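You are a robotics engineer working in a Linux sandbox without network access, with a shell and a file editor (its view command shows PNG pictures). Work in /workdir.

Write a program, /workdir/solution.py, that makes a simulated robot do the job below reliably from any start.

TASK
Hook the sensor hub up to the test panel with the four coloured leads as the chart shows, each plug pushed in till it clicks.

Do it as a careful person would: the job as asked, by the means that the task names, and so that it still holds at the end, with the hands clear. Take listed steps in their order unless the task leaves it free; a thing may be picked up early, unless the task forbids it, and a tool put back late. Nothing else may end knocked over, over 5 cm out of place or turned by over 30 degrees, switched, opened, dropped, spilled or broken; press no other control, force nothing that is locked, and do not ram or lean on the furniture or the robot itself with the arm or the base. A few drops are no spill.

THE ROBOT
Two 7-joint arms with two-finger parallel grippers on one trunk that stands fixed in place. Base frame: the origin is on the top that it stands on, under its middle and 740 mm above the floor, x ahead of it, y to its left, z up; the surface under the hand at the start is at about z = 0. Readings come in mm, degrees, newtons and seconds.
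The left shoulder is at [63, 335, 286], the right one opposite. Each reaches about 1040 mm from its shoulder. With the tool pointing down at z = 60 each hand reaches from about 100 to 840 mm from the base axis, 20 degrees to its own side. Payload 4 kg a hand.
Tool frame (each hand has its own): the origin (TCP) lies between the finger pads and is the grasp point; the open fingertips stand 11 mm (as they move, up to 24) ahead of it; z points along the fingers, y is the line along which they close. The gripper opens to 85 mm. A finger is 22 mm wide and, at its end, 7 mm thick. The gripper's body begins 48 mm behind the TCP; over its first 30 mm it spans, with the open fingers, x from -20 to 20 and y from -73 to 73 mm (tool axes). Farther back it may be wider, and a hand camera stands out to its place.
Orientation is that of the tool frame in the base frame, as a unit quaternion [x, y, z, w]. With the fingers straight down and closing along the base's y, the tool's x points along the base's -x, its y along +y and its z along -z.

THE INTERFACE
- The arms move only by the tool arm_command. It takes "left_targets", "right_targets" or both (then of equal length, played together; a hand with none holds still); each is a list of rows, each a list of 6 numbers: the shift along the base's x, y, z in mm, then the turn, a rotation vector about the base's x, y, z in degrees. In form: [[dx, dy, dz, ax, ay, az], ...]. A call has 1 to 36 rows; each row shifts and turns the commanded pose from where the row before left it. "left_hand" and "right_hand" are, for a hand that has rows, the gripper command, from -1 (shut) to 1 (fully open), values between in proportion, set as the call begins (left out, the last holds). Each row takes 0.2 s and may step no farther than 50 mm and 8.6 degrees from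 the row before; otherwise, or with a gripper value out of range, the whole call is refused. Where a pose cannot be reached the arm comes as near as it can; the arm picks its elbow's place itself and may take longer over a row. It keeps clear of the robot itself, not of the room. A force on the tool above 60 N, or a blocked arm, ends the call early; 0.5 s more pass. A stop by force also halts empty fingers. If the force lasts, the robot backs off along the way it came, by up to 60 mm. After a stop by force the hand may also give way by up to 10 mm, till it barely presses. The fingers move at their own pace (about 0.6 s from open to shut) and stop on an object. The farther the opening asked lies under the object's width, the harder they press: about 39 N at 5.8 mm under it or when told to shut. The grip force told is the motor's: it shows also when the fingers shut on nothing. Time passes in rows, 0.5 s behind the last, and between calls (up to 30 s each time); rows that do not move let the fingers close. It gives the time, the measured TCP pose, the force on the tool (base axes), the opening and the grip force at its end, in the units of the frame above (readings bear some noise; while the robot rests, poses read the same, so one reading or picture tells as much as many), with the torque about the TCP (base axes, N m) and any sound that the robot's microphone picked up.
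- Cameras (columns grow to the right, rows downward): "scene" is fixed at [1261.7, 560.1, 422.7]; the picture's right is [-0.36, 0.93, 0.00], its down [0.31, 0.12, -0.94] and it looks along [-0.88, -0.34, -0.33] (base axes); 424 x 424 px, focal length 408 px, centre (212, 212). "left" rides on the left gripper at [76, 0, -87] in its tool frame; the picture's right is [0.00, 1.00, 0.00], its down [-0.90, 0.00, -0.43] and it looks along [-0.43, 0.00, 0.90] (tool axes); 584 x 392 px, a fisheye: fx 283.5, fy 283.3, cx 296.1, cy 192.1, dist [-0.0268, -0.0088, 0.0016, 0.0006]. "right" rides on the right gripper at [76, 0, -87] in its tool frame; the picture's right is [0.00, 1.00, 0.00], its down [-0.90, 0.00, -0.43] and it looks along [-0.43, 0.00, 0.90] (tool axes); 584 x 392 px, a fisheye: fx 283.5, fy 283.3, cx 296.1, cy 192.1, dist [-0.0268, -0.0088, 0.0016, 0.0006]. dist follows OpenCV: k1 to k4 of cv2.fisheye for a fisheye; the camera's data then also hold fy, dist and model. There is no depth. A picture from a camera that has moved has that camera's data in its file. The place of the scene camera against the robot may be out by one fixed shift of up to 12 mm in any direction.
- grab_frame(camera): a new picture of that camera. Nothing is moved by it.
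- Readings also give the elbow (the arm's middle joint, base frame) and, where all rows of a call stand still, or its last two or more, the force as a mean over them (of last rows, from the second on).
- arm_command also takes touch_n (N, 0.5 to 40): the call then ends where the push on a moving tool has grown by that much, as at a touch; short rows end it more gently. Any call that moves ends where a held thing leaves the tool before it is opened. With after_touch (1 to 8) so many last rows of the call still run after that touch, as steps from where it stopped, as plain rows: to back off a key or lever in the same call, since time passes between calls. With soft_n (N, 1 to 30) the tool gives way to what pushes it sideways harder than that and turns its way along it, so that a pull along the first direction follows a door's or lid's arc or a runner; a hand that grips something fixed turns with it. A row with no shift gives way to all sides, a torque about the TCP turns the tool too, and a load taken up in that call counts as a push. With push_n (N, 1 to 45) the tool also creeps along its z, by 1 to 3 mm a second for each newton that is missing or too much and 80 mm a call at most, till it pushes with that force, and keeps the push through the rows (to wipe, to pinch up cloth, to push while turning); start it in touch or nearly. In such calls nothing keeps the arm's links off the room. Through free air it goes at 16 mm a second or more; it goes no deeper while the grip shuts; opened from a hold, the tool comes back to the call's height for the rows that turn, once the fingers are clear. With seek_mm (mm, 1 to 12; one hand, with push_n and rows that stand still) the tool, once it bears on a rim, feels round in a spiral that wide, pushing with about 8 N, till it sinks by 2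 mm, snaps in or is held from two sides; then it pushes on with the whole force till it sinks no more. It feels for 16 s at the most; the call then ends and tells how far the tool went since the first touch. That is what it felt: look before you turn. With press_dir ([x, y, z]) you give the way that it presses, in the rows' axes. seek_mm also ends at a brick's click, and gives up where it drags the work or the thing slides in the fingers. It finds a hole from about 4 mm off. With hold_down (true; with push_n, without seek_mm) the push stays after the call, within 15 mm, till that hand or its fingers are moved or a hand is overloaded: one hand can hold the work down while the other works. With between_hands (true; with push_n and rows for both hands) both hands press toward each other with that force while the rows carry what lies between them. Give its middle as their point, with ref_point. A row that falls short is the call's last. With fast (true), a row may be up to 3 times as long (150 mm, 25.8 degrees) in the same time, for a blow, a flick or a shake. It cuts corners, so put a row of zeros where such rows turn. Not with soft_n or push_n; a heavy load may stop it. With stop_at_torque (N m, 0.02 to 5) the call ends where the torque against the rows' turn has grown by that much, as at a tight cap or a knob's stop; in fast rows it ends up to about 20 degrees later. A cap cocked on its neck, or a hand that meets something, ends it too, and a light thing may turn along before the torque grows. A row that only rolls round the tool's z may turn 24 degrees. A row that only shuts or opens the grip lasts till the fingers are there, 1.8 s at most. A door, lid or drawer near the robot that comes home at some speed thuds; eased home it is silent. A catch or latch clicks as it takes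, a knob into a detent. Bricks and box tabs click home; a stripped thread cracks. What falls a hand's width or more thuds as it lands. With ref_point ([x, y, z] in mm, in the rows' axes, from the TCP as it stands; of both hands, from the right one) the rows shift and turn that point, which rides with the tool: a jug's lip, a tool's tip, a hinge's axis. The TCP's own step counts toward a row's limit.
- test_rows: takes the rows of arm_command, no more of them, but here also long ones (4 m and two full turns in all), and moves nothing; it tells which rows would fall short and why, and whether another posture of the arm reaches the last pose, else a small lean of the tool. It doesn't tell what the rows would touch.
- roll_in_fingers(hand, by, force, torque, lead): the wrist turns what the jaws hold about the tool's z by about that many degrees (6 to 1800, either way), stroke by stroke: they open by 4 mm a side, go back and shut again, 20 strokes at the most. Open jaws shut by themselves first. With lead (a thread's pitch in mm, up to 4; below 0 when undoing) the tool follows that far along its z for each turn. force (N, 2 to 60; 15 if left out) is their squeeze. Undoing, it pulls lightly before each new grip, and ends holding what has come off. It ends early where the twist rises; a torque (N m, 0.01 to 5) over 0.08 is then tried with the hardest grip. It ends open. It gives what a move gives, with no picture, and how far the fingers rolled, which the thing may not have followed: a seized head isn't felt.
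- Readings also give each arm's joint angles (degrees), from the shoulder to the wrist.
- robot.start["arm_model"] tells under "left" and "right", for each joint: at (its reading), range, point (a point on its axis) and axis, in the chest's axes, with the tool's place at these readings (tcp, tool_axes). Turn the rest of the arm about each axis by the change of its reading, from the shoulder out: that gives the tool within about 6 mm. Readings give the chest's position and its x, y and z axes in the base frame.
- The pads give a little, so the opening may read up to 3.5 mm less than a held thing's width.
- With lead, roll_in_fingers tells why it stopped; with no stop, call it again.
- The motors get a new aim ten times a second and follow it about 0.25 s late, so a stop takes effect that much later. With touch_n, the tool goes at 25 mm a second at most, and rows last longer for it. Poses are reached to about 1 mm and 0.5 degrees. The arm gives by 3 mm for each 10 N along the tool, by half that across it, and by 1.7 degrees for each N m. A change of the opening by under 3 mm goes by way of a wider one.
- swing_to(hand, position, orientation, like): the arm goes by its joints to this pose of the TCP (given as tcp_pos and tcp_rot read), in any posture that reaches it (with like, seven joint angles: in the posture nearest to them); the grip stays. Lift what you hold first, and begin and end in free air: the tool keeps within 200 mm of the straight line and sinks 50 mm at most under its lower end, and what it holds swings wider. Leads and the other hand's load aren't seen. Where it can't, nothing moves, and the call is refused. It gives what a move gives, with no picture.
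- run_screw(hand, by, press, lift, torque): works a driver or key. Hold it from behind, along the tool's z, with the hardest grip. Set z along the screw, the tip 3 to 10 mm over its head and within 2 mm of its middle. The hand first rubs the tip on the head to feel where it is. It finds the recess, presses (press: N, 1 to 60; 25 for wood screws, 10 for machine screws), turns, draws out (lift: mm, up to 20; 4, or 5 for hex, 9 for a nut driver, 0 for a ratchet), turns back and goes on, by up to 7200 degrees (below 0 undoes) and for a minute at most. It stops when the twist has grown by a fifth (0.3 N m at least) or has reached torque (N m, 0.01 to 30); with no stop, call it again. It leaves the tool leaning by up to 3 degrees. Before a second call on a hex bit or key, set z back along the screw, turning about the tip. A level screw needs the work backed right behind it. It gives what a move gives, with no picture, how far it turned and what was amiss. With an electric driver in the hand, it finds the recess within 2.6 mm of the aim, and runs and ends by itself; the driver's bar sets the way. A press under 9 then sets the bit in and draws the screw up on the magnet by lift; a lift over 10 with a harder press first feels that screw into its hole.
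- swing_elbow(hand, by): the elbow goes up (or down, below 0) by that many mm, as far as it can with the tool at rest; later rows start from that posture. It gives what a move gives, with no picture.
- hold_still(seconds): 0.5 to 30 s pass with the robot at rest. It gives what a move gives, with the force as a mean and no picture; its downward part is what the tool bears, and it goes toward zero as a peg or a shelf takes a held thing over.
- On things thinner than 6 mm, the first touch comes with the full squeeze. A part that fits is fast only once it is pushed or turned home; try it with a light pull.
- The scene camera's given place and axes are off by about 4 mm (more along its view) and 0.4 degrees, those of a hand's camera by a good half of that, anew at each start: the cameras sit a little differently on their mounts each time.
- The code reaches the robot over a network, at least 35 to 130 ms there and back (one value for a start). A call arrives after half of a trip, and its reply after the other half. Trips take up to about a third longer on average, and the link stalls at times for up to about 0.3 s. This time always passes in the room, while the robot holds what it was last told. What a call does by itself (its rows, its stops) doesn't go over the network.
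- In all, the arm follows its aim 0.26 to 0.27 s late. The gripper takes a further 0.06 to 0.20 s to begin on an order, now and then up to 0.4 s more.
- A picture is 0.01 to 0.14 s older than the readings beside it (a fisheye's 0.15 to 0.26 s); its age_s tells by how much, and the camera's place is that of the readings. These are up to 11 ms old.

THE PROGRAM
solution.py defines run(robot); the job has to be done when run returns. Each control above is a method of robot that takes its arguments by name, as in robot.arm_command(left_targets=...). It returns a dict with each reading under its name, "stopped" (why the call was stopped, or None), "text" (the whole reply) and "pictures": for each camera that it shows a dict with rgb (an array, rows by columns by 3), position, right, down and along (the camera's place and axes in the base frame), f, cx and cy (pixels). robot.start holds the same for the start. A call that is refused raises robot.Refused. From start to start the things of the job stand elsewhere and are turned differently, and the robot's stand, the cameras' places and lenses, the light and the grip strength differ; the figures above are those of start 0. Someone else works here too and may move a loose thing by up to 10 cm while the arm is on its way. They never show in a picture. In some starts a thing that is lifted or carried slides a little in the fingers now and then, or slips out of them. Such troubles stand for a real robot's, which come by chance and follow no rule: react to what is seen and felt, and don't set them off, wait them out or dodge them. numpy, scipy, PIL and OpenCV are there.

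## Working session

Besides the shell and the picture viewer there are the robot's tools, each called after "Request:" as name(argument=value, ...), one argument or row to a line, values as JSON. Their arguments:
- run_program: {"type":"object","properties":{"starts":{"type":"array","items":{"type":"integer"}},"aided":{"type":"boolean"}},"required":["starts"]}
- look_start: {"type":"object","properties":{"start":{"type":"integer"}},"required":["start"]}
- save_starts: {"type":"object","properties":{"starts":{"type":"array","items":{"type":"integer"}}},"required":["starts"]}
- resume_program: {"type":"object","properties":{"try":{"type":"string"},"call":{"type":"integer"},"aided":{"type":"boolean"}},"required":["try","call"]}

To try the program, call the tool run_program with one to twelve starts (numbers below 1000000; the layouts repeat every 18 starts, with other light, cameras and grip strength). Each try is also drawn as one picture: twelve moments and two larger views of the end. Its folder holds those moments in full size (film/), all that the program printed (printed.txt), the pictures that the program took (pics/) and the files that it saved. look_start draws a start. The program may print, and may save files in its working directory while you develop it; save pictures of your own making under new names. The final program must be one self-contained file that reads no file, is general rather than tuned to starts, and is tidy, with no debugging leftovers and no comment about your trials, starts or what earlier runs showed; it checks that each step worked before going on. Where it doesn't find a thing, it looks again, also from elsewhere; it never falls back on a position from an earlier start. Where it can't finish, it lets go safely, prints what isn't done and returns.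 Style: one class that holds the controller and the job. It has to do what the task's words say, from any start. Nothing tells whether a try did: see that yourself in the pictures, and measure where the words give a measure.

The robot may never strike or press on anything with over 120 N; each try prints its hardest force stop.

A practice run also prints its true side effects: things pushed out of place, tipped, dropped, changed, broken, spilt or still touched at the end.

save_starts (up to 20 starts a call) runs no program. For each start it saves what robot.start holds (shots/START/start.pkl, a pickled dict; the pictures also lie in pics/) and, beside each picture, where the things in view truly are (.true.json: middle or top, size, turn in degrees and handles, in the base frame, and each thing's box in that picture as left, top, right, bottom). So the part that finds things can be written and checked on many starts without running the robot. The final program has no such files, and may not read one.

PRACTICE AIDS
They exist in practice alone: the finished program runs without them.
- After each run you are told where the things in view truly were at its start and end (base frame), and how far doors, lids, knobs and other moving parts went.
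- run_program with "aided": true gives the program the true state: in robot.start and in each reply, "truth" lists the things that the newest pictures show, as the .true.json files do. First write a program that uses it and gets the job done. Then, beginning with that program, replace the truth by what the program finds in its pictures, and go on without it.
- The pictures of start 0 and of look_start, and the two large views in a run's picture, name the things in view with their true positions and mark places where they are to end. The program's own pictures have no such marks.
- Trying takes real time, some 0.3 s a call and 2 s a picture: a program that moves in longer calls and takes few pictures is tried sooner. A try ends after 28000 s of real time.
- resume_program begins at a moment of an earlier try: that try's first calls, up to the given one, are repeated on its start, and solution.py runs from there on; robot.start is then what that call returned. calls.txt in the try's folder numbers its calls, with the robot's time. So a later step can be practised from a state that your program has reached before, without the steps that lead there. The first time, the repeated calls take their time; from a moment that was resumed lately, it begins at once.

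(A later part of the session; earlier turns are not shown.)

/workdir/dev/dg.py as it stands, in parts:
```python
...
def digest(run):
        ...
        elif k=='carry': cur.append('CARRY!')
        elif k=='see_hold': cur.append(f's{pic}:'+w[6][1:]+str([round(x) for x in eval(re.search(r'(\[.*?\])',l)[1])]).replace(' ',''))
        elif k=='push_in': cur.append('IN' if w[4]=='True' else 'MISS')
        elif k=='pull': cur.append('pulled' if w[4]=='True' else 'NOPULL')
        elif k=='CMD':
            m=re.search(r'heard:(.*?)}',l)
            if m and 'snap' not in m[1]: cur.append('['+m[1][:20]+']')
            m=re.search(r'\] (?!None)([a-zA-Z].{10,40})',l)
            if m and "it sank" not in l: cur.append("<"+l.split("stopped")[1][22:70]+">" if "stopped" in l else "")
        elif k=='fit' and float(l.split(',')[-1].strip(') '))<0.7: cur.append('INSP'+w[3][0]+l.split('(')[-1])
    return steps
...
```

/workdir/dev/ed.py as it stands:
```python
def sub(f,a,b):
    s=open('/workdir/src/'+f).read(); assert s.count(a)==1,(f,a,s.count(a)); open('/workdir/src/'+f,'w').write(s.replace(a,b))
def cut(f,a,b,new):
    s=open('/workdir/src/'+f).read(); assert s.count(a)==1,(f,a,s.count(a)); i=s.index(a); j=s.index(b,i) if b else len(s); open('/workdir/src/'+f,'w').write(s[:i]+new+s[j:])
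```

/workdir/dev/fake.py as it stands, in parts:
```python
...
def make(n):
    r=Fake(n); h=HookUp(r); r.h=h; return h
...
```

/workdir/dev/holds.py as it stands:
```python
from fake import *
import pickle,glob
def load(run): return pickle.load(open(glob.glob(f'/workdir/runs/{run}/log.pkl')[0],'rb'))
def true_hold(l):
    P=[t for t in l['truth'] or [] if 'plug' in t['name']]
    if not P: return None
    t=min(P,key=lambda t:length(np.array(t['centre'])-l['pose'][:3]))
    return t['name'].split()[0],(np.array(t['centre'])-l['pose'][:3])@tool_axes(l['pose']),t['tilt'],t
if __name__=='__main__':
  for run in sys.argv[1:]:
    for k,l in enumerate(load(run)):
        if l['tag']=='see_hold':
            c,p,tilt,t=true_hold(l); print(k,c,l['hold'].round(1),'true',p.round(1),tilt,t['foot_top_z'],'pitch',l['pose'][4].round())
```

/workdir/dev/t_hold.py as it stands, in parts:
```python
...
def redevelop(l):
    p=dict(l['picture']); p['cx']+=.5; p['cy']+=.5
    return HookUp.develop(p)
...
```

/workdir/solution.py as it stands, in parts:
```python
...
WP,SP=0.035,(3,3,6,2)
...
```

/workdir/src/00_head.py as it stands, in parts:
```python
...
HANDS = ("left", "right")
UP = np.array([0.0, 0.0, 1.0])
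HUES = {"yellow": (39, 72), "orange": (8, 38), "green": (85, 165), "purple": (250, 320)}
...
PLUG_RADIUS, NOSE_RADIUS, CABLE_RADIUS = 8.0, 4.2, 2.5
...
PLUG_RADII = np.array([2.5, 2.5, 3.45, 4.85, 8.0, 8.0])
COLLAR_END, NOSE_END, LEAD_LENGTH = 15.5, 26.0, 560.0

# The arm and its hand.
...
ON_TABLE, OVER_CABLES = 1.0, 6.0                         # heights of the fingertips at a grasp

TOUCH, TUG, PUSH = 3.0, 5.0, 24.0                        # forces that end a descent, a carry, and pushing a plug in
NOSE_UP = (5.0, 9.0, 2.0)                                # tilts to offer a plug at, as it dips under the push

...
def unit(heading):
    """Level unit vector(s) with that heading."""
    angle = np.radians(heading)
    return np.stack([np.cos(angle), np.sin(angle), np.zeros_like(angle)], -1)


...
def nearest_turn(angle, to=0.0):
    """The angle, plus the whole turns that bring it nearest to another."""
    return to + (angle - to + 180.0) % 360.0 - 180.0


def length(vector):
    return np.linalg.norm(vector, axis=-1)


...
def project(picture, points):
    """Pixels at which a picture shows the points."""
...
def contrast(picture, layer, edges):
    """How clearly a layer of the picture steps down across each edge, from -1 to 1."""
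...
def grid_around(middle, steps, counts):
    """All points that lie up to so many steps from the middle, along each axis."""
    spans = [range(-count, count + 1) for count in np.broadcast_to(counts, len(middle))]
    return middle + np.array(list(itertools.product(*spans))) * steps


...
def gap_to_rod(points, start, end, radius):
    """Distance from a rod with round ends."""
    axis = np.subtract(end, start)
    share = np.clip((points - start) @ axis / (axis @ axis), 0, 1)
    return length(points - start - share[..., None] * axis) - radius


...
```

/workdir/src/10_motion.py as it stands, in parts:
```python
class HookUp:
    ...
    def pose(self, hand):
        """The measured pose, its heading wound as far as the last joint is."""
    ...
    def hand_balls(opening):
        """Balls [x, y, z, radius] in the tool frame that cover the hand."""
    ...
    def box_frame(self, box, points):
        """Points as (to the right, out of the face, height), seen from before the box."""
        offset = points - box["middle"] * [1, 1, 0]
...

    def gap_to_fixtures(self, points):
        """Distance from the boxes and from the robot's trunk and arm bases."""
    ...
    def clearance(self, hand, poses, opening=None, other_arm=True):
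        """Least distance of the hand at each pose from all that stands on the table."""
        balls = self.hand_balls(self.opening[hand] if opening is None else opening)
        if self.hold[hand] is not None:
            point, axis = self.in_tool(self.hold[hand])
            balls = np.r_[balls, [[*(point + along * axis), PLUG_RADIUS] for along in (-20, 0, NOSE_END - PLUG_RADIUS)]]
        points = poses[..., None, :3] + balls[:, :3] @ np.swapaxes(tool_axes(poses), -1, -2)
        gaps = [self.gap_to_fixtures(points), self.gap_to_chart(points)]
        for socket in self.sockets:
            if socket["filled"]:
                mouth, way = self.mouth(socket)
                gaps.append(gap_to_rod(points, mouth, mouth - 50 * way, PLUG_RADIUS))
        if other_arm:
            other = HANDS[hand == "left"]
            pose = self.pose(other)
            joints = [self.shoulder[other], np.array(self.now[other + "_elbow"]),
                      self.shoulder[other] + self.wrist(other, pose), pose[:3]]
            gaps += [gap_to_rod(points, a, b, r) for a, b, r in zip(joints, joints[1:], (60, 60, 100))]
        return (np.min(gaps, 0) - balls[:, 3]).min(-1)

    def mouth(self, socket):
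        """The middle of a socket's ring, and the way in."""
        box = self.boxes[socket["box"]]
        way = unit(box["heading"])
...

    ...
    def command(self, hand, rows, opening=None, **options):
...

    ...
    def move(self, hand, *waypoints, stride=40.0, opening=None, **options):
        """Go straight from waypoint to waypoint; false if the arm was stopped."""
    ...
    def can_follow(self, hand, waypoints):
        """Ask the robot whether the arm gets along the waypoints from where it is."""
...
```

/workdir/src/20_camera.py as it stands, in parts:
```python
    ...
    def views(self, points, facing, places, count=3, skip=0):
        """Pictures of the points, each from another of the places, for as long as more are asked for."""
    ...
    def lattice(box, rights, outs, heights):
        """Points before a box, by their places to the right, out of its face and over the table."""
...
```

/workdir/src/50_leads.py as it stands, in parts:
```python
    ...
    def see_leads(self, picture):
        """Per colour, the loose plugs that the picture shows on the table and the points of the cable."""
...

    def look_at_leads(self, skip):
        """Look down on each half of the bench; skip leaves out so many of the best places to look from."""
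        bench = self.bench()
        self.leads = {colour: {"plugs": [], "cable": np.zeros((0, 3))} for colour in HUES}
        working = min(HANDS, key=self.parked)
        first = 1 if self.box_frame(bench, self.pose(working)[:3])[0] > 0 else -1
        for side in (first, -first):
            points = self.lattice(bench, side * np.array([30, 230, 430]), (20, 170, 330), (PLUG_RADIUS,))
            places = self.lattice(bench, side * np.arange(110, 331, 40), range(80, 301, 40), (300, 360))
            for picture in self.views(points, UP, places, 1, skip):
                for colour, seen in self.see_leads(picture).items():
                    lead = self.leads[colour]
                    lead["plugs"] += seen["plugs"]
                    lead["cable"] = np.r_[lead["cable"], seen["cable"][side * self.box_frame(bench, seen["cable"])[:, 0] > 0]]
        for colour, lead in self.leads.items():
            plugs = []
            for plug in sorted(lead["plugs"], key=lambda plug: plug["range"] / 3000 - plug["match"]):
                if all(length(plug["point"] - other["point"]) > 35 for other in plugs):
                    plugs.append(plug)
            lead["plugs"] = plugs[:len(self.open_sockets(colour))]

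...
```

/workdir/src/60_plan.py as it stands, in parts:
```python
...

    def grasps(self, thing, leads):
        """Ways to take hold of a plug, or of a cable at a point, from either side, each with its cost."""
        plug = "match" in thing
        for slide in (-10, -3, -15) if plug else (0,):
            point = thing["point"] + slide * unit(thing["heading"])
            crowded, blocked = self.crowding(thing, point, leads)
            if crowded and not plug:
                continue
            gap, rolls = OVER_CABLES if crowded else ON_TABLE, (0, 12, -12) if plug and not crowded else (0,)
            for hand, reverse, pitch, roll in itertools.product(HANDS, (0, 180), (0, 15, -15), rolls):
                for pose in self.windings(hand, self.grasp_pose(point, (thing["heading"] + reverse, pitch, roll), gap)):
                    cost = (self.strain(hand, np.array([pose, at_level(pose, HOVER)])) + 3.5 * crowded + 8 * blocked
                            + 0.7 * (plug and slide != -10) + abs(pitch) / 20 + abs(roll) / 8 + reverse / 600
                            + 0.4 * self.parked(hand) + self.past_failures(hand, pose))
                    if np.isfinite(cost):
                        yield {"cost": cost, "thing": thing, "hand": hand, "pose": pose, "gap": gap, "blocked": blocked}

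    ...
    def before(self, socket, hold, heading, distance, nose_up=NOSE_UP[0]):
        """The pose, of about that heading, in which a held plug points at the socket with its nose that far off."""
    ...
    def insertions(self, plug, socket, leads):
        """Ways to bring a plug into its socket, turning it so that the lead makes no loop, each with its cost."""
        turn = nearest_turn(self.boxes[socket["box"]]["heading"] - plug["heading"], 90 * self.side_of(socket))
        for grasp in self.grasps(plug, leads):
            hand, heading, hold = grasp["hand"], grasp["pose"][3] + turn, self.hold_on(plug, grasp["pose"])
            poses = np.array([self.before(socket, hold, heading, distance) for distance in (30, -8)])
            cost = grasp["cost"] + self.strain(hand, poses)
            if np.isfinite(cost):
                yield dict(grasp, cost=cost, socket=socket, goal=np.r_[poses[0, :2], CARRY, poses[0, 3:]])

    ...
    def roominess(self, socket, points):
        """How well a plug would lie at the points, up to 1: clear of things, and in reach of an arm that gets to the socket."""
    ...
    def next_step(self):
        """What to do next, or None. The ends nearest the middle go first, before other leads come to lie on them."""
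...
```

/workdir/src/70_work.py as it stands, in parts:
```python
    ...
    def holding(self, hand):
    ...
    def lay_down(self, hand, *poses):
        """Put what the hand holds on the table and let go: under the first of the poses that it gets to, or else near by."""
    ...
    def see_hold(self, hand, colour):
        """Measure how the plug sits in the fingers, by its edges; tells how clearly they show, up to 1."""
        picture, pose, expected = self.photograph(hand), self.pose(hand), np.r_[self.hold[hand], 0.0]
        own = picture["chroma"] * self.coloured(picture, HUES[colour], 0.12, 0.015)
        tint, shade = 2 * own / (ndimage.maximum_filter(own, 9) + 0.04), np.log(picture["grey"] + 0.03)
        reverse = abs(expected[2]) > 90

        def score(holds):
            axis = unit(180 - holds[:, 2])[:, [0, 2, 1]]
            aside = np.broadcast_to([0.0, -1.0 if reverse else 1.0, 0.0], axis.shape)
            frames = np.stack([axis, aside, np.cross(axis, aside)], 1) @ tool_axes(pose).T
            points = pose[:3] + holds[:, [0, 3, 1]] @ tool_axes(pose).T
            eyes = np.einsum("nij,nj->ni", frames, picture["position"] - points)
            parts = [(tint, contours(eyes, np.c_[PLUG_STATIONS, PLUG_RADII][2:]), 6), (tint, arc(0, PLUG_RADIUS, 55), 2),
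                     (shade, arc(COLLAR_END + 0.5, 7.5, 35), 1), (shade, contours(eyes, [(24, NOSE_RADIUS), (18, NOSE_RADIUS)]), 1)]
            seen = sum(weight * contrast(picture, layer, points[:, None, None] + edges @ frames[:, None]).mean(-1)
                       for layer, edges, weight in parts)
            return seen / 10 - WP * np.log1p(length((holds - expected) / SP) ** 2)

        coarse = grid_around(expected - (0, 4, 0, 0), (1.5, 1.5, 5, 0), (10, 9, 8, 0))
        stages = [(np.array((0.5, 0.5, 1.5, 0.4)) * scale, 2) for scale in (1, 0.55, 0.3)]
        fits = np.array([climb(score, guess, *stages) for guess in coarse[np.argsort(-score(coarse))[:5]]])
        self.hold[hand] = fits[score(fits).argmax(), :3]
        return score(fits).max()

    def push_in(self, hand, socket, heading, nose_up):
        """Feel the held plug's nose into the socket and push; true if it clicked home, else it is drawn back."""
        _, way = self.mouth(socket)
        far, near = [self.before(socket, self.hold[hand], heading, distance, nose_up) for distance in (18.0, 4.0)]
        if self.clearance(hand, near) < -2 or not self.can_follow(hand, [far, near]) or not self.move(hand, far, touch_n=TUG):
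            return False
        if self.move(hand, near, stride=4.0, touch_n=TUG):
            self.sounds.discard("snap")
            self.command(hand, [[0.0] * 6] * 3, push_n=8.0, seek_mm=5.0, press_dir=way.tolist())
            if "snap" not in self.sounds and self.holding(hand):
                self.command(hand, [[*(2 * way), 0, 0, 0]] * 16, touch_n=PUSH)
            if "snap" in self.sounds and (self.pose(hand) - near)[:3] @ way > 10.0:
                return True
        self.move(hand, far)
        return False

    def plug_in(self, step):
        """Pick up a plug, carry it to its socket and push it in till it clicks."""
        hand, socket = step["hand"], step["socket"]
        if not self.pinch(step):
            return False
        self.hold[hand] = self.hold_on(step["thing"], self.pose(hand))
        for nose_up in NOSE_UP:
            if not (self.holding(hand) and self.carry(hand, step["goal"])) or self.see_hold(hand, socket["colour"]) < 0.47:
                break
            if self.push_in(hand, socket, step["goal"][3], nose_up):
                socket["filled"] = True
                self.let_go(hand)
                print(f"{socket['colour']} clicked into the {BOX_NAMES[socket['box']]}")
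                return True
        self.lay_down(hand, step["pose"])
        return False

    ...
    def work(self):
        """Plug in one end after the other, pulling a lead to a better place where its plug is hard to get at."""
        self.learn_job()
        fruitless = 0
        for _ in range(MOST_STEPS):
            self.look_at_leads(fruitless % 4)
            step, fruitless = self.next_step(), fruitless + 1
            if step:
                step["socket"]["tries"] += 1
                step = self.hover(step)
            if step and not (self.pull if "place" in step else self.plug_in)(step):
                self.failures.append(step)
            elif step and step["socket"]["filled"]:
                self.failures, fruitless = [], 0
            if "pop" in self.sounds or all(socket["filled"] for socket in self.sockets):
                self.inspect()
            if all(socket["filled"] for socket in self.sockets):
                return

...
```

View /workdir/v/z.png

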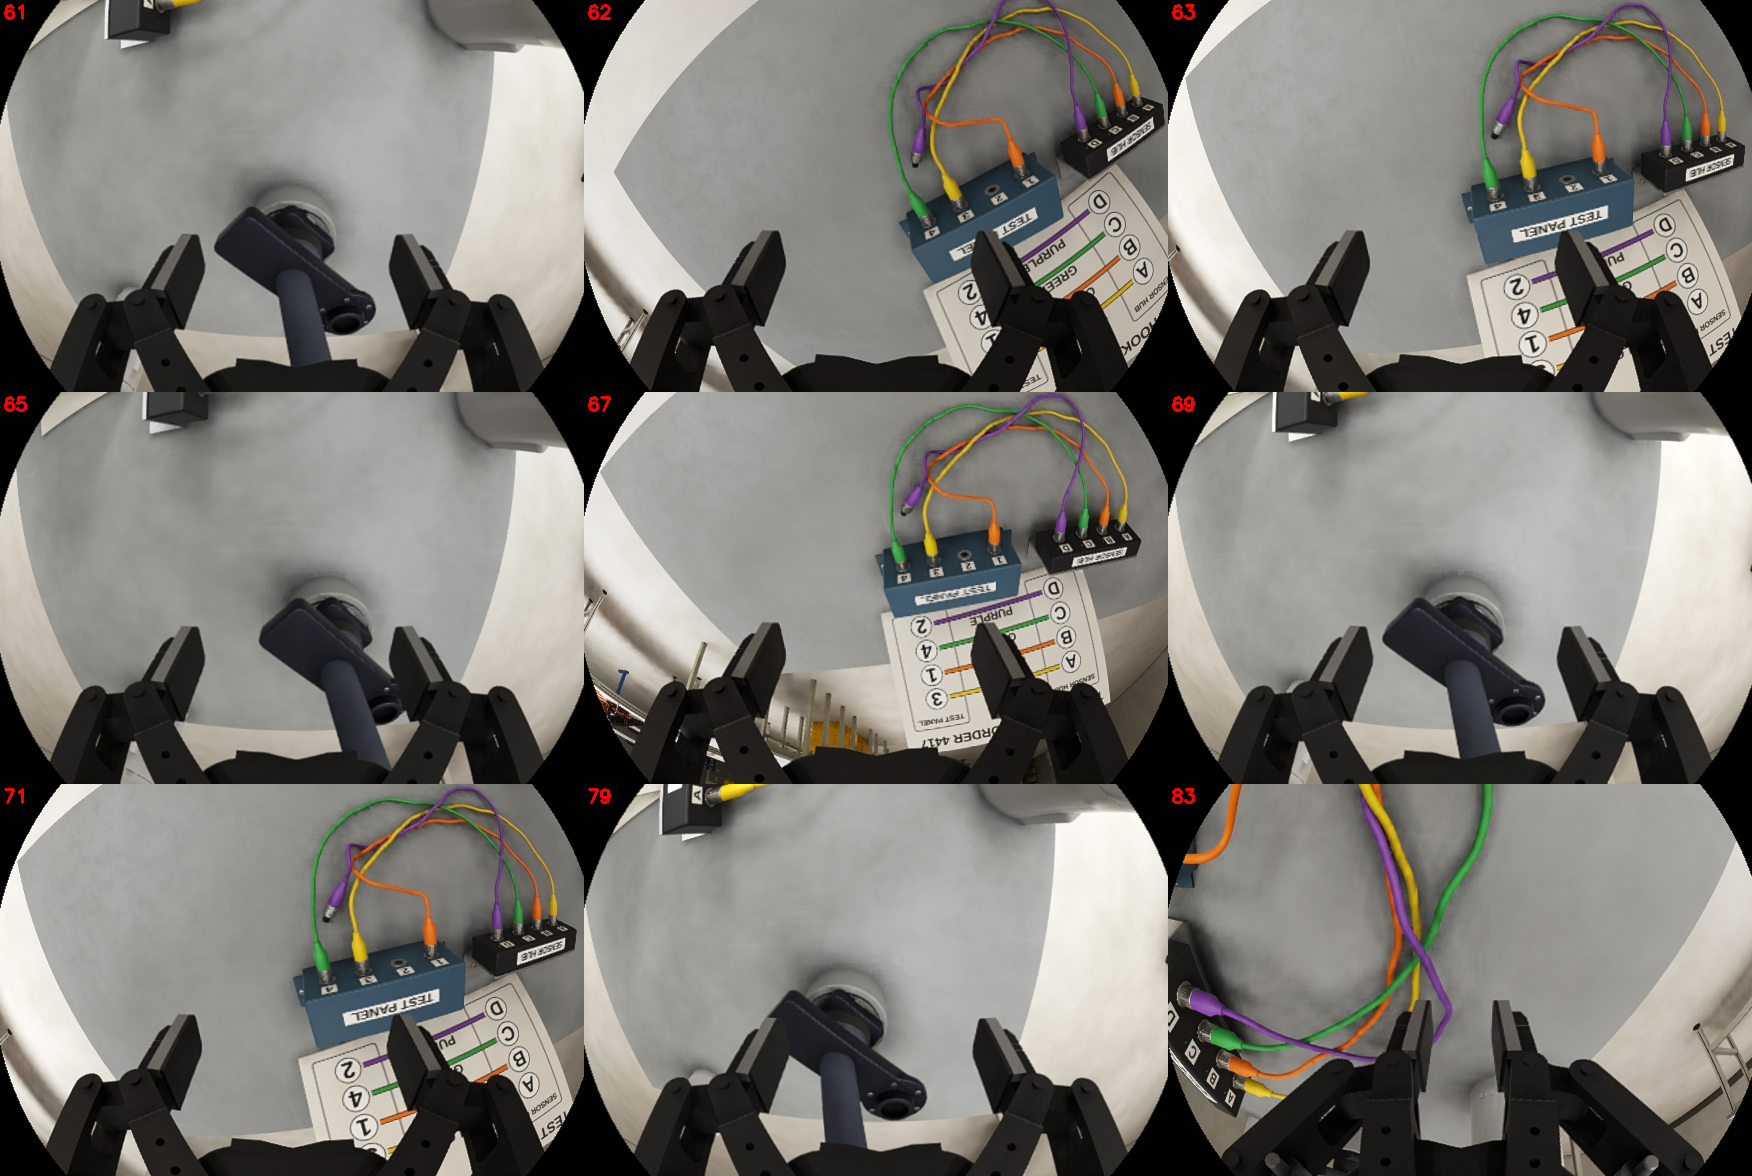

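```bash
cd /workdir; grep -H -E "left the tool|thud" runs/01[1379]_*/log.txt | cut -c1-130; cd dev; python3 - <<'E'
from holds import *
for run in sorted(glob.glob('/workdir/runs/01[137]_*')):
    run=run.split('/')[-1]; P=load(run); last=None; out=[]
    for k,l in enumerate(P):
        for t in l['truth'] or []:
            if 'chart' in t['name']:
                if last is not None and length(np.subtract(t['centre'],last))>1.5: out.append((k,l['tag'],t['centre']))
                last=t['centre']
    # loose plugs that moved between overview and hover
    for k,l in enumerate(P):
        if l['tag']=='hover' and P[k-1]['tag']=='look_at_leads' and l['truth']:
            A=[t for q in P[k-2:k] for t in q['truth'] or [] if 'lead' in t['name']]
            for t in l['truth']:
                c=[length(np.subtract(t['centre'],a['centre'])) for a in A if a['name']==t['name']]
                if c and min(c)>8: out.append((k,t['name'],round(min(c))))
    if out: print(run,out)
E
```

```text
runs/017_start24/log.txt: 367.7 #164   CMD right [245.6, 255.9, 73.8, 135.2, 3.5, -0.3] stopped in row 3 (right hand): the held th
013_start10 [(53, 'see_hold', [293.0, 527.0, 133.0])]
013_start2 [(90, 'orange lead', 182)]
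013_start8 [(12, 'purple lead', 12)]
```

```bash
cd /workdir/dev; python3 - <<'E'
from holds import *
for run in ('013_start10','017_start28'):
    P=load(run); last=None
    for k,l in enumerate(P):
        for t in l['truth'] or []:
            if 'chart' in t['name']:
                if t['centre']!=last: print(run,'prev',lk if last else None,'now',k,l['tag'],t['centre'],t['size'],t['yaw'])
                last=t['centre']; lk=k
P=load('013_start10')
for k in range(44,56): print(k,P[k]['tag'],P[k]['hand'],P[k]['pose'].round(),P[k]['call'],P[k]['time'])
E
grep -A2 -B3 "left the tool" ../runs/017_start24/log.txt | cut -c1-330
```

```text
013_start10 prev None now 1 survey_box [292.0, 524.0, 133.0] [420.0, 193.0, 265.0] 48.0
013_start10 prev 51 now 53 see_hold [293.0, 527.0, 133.0] [420.0, 193.0, 265.0] 48.0
013_start10 prev 54 now 57 see_hold [293.0, 528.0, 133.0] [420.0, 193.0, 265.0] 48.0
017_start28 prev None now 0 locate_boxes [292.0, 524.0, 133.0] [420.0, 193.0, 265.0] 48.0
017_start28 prev 32 now 35 see_hold [292.0, 525.0, 133.0] [420.0, 193.0, 265.0] 48.0
44 see_hold left [382. 172.  91. 135.   0.   0.] 271 458.6
45 see_hold left [382. 173.  94. 135.  -0.  -0.] 280 471.9
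46 look_at_leads left [288.  49. 272. 150.  -0.   0.] 290 488.2
47 look_at_leads left [614. 377. 274. 150.   0.  -0.] 294 493.1
48 hover left [271. -93.  80. 235.   0.   0.] 298 499.9
49 see_hold left [286.  76.  92. 135.   0.   0.] 307 519.4
50 look_at_leads left [288.  50. 272. 150.  -0.   0.] 317 533.2
51 look_at_leads left [614. 377. 274. 150.  -0.   0.] 321 538.0
52 hover left [740. 382.  79.  48.   0.  -0.] 325 544.0
53 see_hold left [558. 352.  92. 135.   0.  -0.] 333 565.0
54 look_at_leads left [586. 347. 274. 120.   0.   0.] 343 579.2
55 look_at_leads left [258.  25. 272. 120.  -0.  -0.] 347 584.1
 361.4 #161   CMD right [253.5, 240.2, 69.6, 135.5, 4.3, 0.0] None {the right tool went since the first touch:(-2.90,4.70,2.20)} (-4.30,-18.00,-3.70) 16.70
 365.2 #162   CMD right [241.0, 251.5, 69.9, 134.9, 3.8, 0.2] None {heard:snap} (4.80,-37.20,-0.80) 16.70
 365.2 #162 push_in -> True [-18.5, 19.7, 2.0, 0.1, -1.7, 0.2] 
 367.7 #164   CMD right [245.6, 255.9, 73.8, 135.2, 3.5, -0.3] stopped in row 3 (right hand): the held thing left the tool; the commanded pose is now the {} (-1.30,-5.00,7.00) 29.70
 367.7 #164 plug_in -> True  
 372.0 #168 PIC 24 look_at_leads right [267.8, 104.8, 268.3, 164.9, 0.3, 0.0]
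```

```bash
cd /workdir/dev; python3 - <<'E'
from ed import *
sub('00_head.py','''TOUCH, TUG, PUSH = 3.0, 5.0, 24.0                        # forces that end a descent, a carry, and pushing a plug in
''','''TOUCH, TUG = 3.0, 5.0                                    # forces that end a descent, and the carrying of a lead
PUSHES = (14, 18, 22, 28)                                # forces to push a plug in with, one after the other
''')
sub('70_work.py','''            seen = sum(weight * contrast(picture, layer, points[:, None, None] + edges @ frames[:, None]).mean(-1)
                       for layer, edges, weight in parts)
            return seen / 10 - WP * np.log1p(length((holds - expected) / SP) ** 2)
''','''            return sum(weight / 10 * contrast(picture, layer, points[:, None, None] + edges @ frames[:, None]).mean(-1)
                       for layer, edges, weight in parts)

        def score(holds):
            return clearness(holds) - 0.035 * np.log1p(length((holds - expected) / (3, 3, 6, 2)) ** 2)
''')
sub('70_work.py','''        def score(holds):
            axis''','''        def clearness(holds):
            axis''')
sub('70_work.py','''        self.hold[hand] = fits[score(fits).argmax(), :3]
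        return score(fits).max()''','''        best = score(fits).argmax()
        self.hold[hand] = fits[best, :3]
        return clearness(fits)[best]''')
sub('70_work.py','''coarse = grid_around(expected - (0, 4, 0, 0), (1.5''','''coarse = grid_around(expected - (0, 4.5, 0, 0), (1.5''')
cut('70_work.py','    def push_in(','    def plug_in','''    def ease_off(self, hand):
        """Give way till the tool bears next to no force, so that the arm won't spring when it is freed."""
        for _ in range(6):
            force = np.array(self.now[hand + "_contact_force"])
            if length(force) < 3.5:
                return
            self.command(hand, [[*(0.3 * force), 0, 0, 0]])

    def push_in(self, hand, socket, heading, nose_up):
        """Feel the held plug's nose into the socket and push; true if it clicked home, else it is drawn back."""
        _, way = self.mouth(socket)
        far, near, home = [self.before(socket, self.hold[hand], heading, distance, nose_up) for distance in (18.0, 4.0, -SEATED)]
        if self.clearance(hand, home, 2 * PLUG_RADIUS) < 0 or not self.can_follow(hand, [far, home]):
            return False
        if not self.move(hand, far, touch_n=TUG):
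            return False
        if self.move(hand, near, stride=4.0, touch_n=TUG):
            self.sounds.discard("snap")
            self.command(hand, [[0.0] * 6] * 3, push_n=8.0, seek_mm=6.0, press_dir=way.tolist())
            self.ease_off(hand)
            for force in PUSHES:
                if "snap" not in self.sounds and self.holding(hand):
                    self.command(hand, [[*(2 * way), 0, 0, 0]] * (force // 3 + 3), touch_n=force)
                    self.ease_off(hand)
            if "snap" in self.sounds and (self.pose(hand) - home)[:3] @ way > -SEATED / 2:
                return True
        self.move(hand, far)
        return False

''')
sub('70_work.py','''        self.lay_down(hand, step["pose"])
        return False''','''        shifts = np.concatenate([distance * unit(np.arange(0.0, 360.0, 45.0)) for distance in (0, 50, 100)])
        room = self.roominess(socket, step["thing"]["point"] + shifts) - length(shifts) / 400
        self.lay_down(hand, step["pose"] + np.r_[shifts[room.argmax()], 0, 0, 0], step["pose"])
        return False''')
sub('00_head.py','COLLAR_END, NOSE_END, LEAD_LENGTH = 15.5, 26.0, 560.0','COLLAR_END, NOSE_END, LEAD_LENGTH = 15.5, 26.0, 560.0\nSEATED = NOSE_END - COLLAR_END')
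sub('10_motion.py','''        """Least distance of the hand at each pose from all that stands on the table."""
        balls = self.hand_balls(self.opening[hand] if opening is None else opening)
        if self.hold[hand] is not None:''','''        """Least distance from all that stands on the table of the hand at each pose: as it is, or bare at that opening."""
        balls = self.hand_balls(self.opening[hand] if opening is None else opening)
        if self.hold[hand] is not None and opening is None:''')
sub('10_motion.py','''                gaps.append(gap_to_rod(points, mouth, mouth - 50 * way, PLUG_RADIUS))''','''                gaps += [gap_to_rod(points, mouth, mouth - out * way, radius) for out, radius in ((30, PLUG_RADIUS), (46, 4))]''')
sub('60_plan.py','''self.before(socket, hold, heading, distance) for distance in (30, -8)])''','''self.before(socket, hold, heading, 30), self.before(socket, hold, heading, -SEATED, 2.0)])''')
sub('60_plan.py','poses = np.array([self.before(socket, hold, heading, 30),','poses = np.array([self.before(socket, hold, heading, 30),')
sub('60_plan.py','''    def grasps(self, thing, leads):''','''    def grasps(self, thing, leads, slides=(-10, -3, -15, -24, 6)):''')
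sub('60_plan.py','''for slide in (-10, -3, -15) if plug else (0,):''','''for slide in slides if plug else (0,):''')
sub('60_plan.py','''            if crowded and not plug:
                continue
            gap, rolls = OVER_CABLES if crowded else ON_TABLE,''','''            blocked = blocked or (crowded and not plug)
            gap, rolls = OVER_CABLES if crowded and plug else ON_TABLE,''')
sub('60_plan.py','for grasp in self.grasps(plug, leads):','for grasp in self.grasps(plug, leads, (-10, -3, -15)):')
cut('50_leads.py','    def look_at_leads','        for colour, lead in self.leads.items():','''    def closeness(self, picture, points):
        """How well a hand camera's picture shows points on the table; 0 for those that are hidden or out of it."""
        (column, row), sight = project(picture, points).T, points - picture["position"]
        lines = points[:, None] - sight[:, None] * np.linspace(0.08, 0.9, 22)[:, None]
        shown = (abs(column - picture["cx"]) < 260) & (row > 0) & (row < 215) & (length(sight) < -2.4 * sight[:, 2])
        return (shown & (self.gap_to_fixtures(lines).min(-1) > 0)) / length(sight)

    def look_at_leads(self, skip):
        """Look down on each half of the bench; skip leaves out so many of the best places to look from."""
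        bench, pictures = self.bench(), []
        working = min(HANDS, key=self.parked)
        first = 1 if self.box_frame(bench, self.pose(working)[:3])[0] > 0 else -1
        for side in (first, -first):
            points = self.lattice(bench, side * np.array([30, 140, 270, 420]), (20, 170, 320), (PLUG_RADIUS,))
            places = self.lattice(bench, side * np.arange(110, 331, 40), range(80, 301, 40), (300, 360))
            pictures += self.views(points, UP, places, 1, skip)
        self.leads = {colour: {"plugs": [], "cable": np.zeros((0, 3))} for colour in HUES}
        for k, picture in enumerate(pictures):
            for colour, seen in self.see_leads(picture).items():
                closeness = np.array([self.closeness(other, seen["cable"]) for other in pictures])
                lead = self.leads[colour]
                lead["plugs"] += seen["plugs"]
                lead["cable"] = np.r_[lead["cable"], seen["cable"][closeness[k] == closeness.max(0)]]
''')
E
./build.sh dev/tail.py; sed -i 's/if m and "it sank" not in l:/if m and "it sank" not in l and "as was" not in l and "much as w" not in l:/' dg.py; cat t_plan.py; cat > t_state.py <<'E'
# t_state.py run picA picB : plan offline from two logged overview pictures
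from t_hold import *
import time
run=sys.argv[1]; P=load(run); n=int(run.split('start')[1]); h=make(n%18); idx=[int(x) for x in sys.argv[2:]]
l=P[idx[-1]]; h.boxes,h.sockets=l['boxes'],l['sockets']; it=iter([[redevelop(P[i])] for i in idx]); h.views=lambda *a:next(it)
t=time.time(); h.look_at_leads(0); b=h.bench()
for c,L in h.leads.items(): print(c,len(L['cable']),[(h.box_frame(b,p['point'])[:2].round().tolist(),round(nearest_turn(p['heading']-b['heading']))) for p in L['plugs']])
s=h.next_step(); print(round(time.time()-t,1),s and (round(s['cost'],1),s['hand'],s['thing']['colour'],'match' in s['thing'],h.box_frame(b,s['thing']['point']).round(),s['pose'].round(),h.box_frame(b,s['place']).round() if 'place' in s else '',s['blocked']))
E
python3 t_state.py 017_start22 61 62; python3 t_state.py 017_start22 53 54; python3 t_see2.py | cut -d'|' -f1
```

```text
1351 solution.py
from fake import *
import lay,time
CH=['yellow','orange','green','purple','orange','purple','yellow','green']
def setup(n):
    h=make(n); h.boxes=boxes(n); h.sockets=[{"box":k//4,"place":k%4,"colour":c,"filled":False,"tries":0} for k,c in enumerate(CH)]
    P=lay.plugs(n)
    for c in HUES:
        a,b=[p['point'] for p in P if p['colour']==c]
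        h.leads[c]={'plugs':[{'colour':c,'point':x,'heading':float(heading_of(x-y)),'match':.9} for x,y in((a,b),(b,a))],'cable':np.linspace(a,b,190)*[1,1,0]+[0,0,3]}
    return h
if __name__=='__main__':
  for n in range(18):
    h=setup(n); t=time.time(); s=f'{n:2d} {kind(n):2s} '
    for c,l in h.leads.items():
        for p in sorted(l['plugs'],key=lambda p:h.box_frame(h.bench(),p['point'])[0]):
            o=min(h.insertions(p,h.socket_for(p),h.leads),key=lambda o:o['cost'],default=None)
            s+=c[0]+(f" {o['hand'][0]}{'R' if abs(nearest_turn(o['pose'][3]-p['heading']))>90 else ' '}{o['pose'][4]:3.0f}{o['pose'][5]:3.0f} {o['cost']:4.1f}| " if o else ' ------------ | ')
    o=h.next_step(); b=lambda p:h.box_frame(h.bench(),p)[:2].round().astype(int).tolist()
    print(s,round(time.time()-t),o['thing']['colour'][0],b(o['thing']['point']),b(o['place']) if 'place' in o else '',round(o['cost'],1))
yellow 387 []
orange 442 []
green 440 []
purple 383 [([164.0, 78.0], -39)]
0.5 (np.float64(5.1), 'right', 'purple', True, array([164.,  78.,   8.]), array([ 450., -407.,   30.,  187.,    0.,    0.]), '', False)
yellow 284 []
orange 322 []
green 335 []
purple 329 [([156.0, 80.0], -41)]
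3.4 (np.float64(5.8), 'left', 'purple', False, array([-54., 223.,   3.]), array([ 207., -356.,   24.,  137.,    0.,    0.]), array([-159.,  116.,    3.]), np.False_)
F-15 4 est mean [-0.3  0.8 -0.8] sd [0.7 0.4 1. ] maxz 1.4 score [0.51 0.64] 
F0 156 est mean [-0.2  0.7 -1.9] sd [0.8 0.8 1.6] maxz 4.1 score [0.56 0.63] 
F15 10 est mean [ 0.1  0.3 -1.1] sd [0.7 0.6 1.2] maxz 1.7 score [0.48 0.6 ] 
R-15 1 est mean [-0.   1.   0.8] sd [0. 0. 0.] maxz 1.0 score [0.75 0.75] 
R0 54 est mean [ 0.5  0.  -0.7] sd [0.4 0.5 1.1] maxz 1.1 score [0.56 0.72] 
R15 5 est mean [ 1.  -0.6 -0.5] sd [0.5 0.3 0.8] maxz 1.3 score [0.61 0.64] 
```

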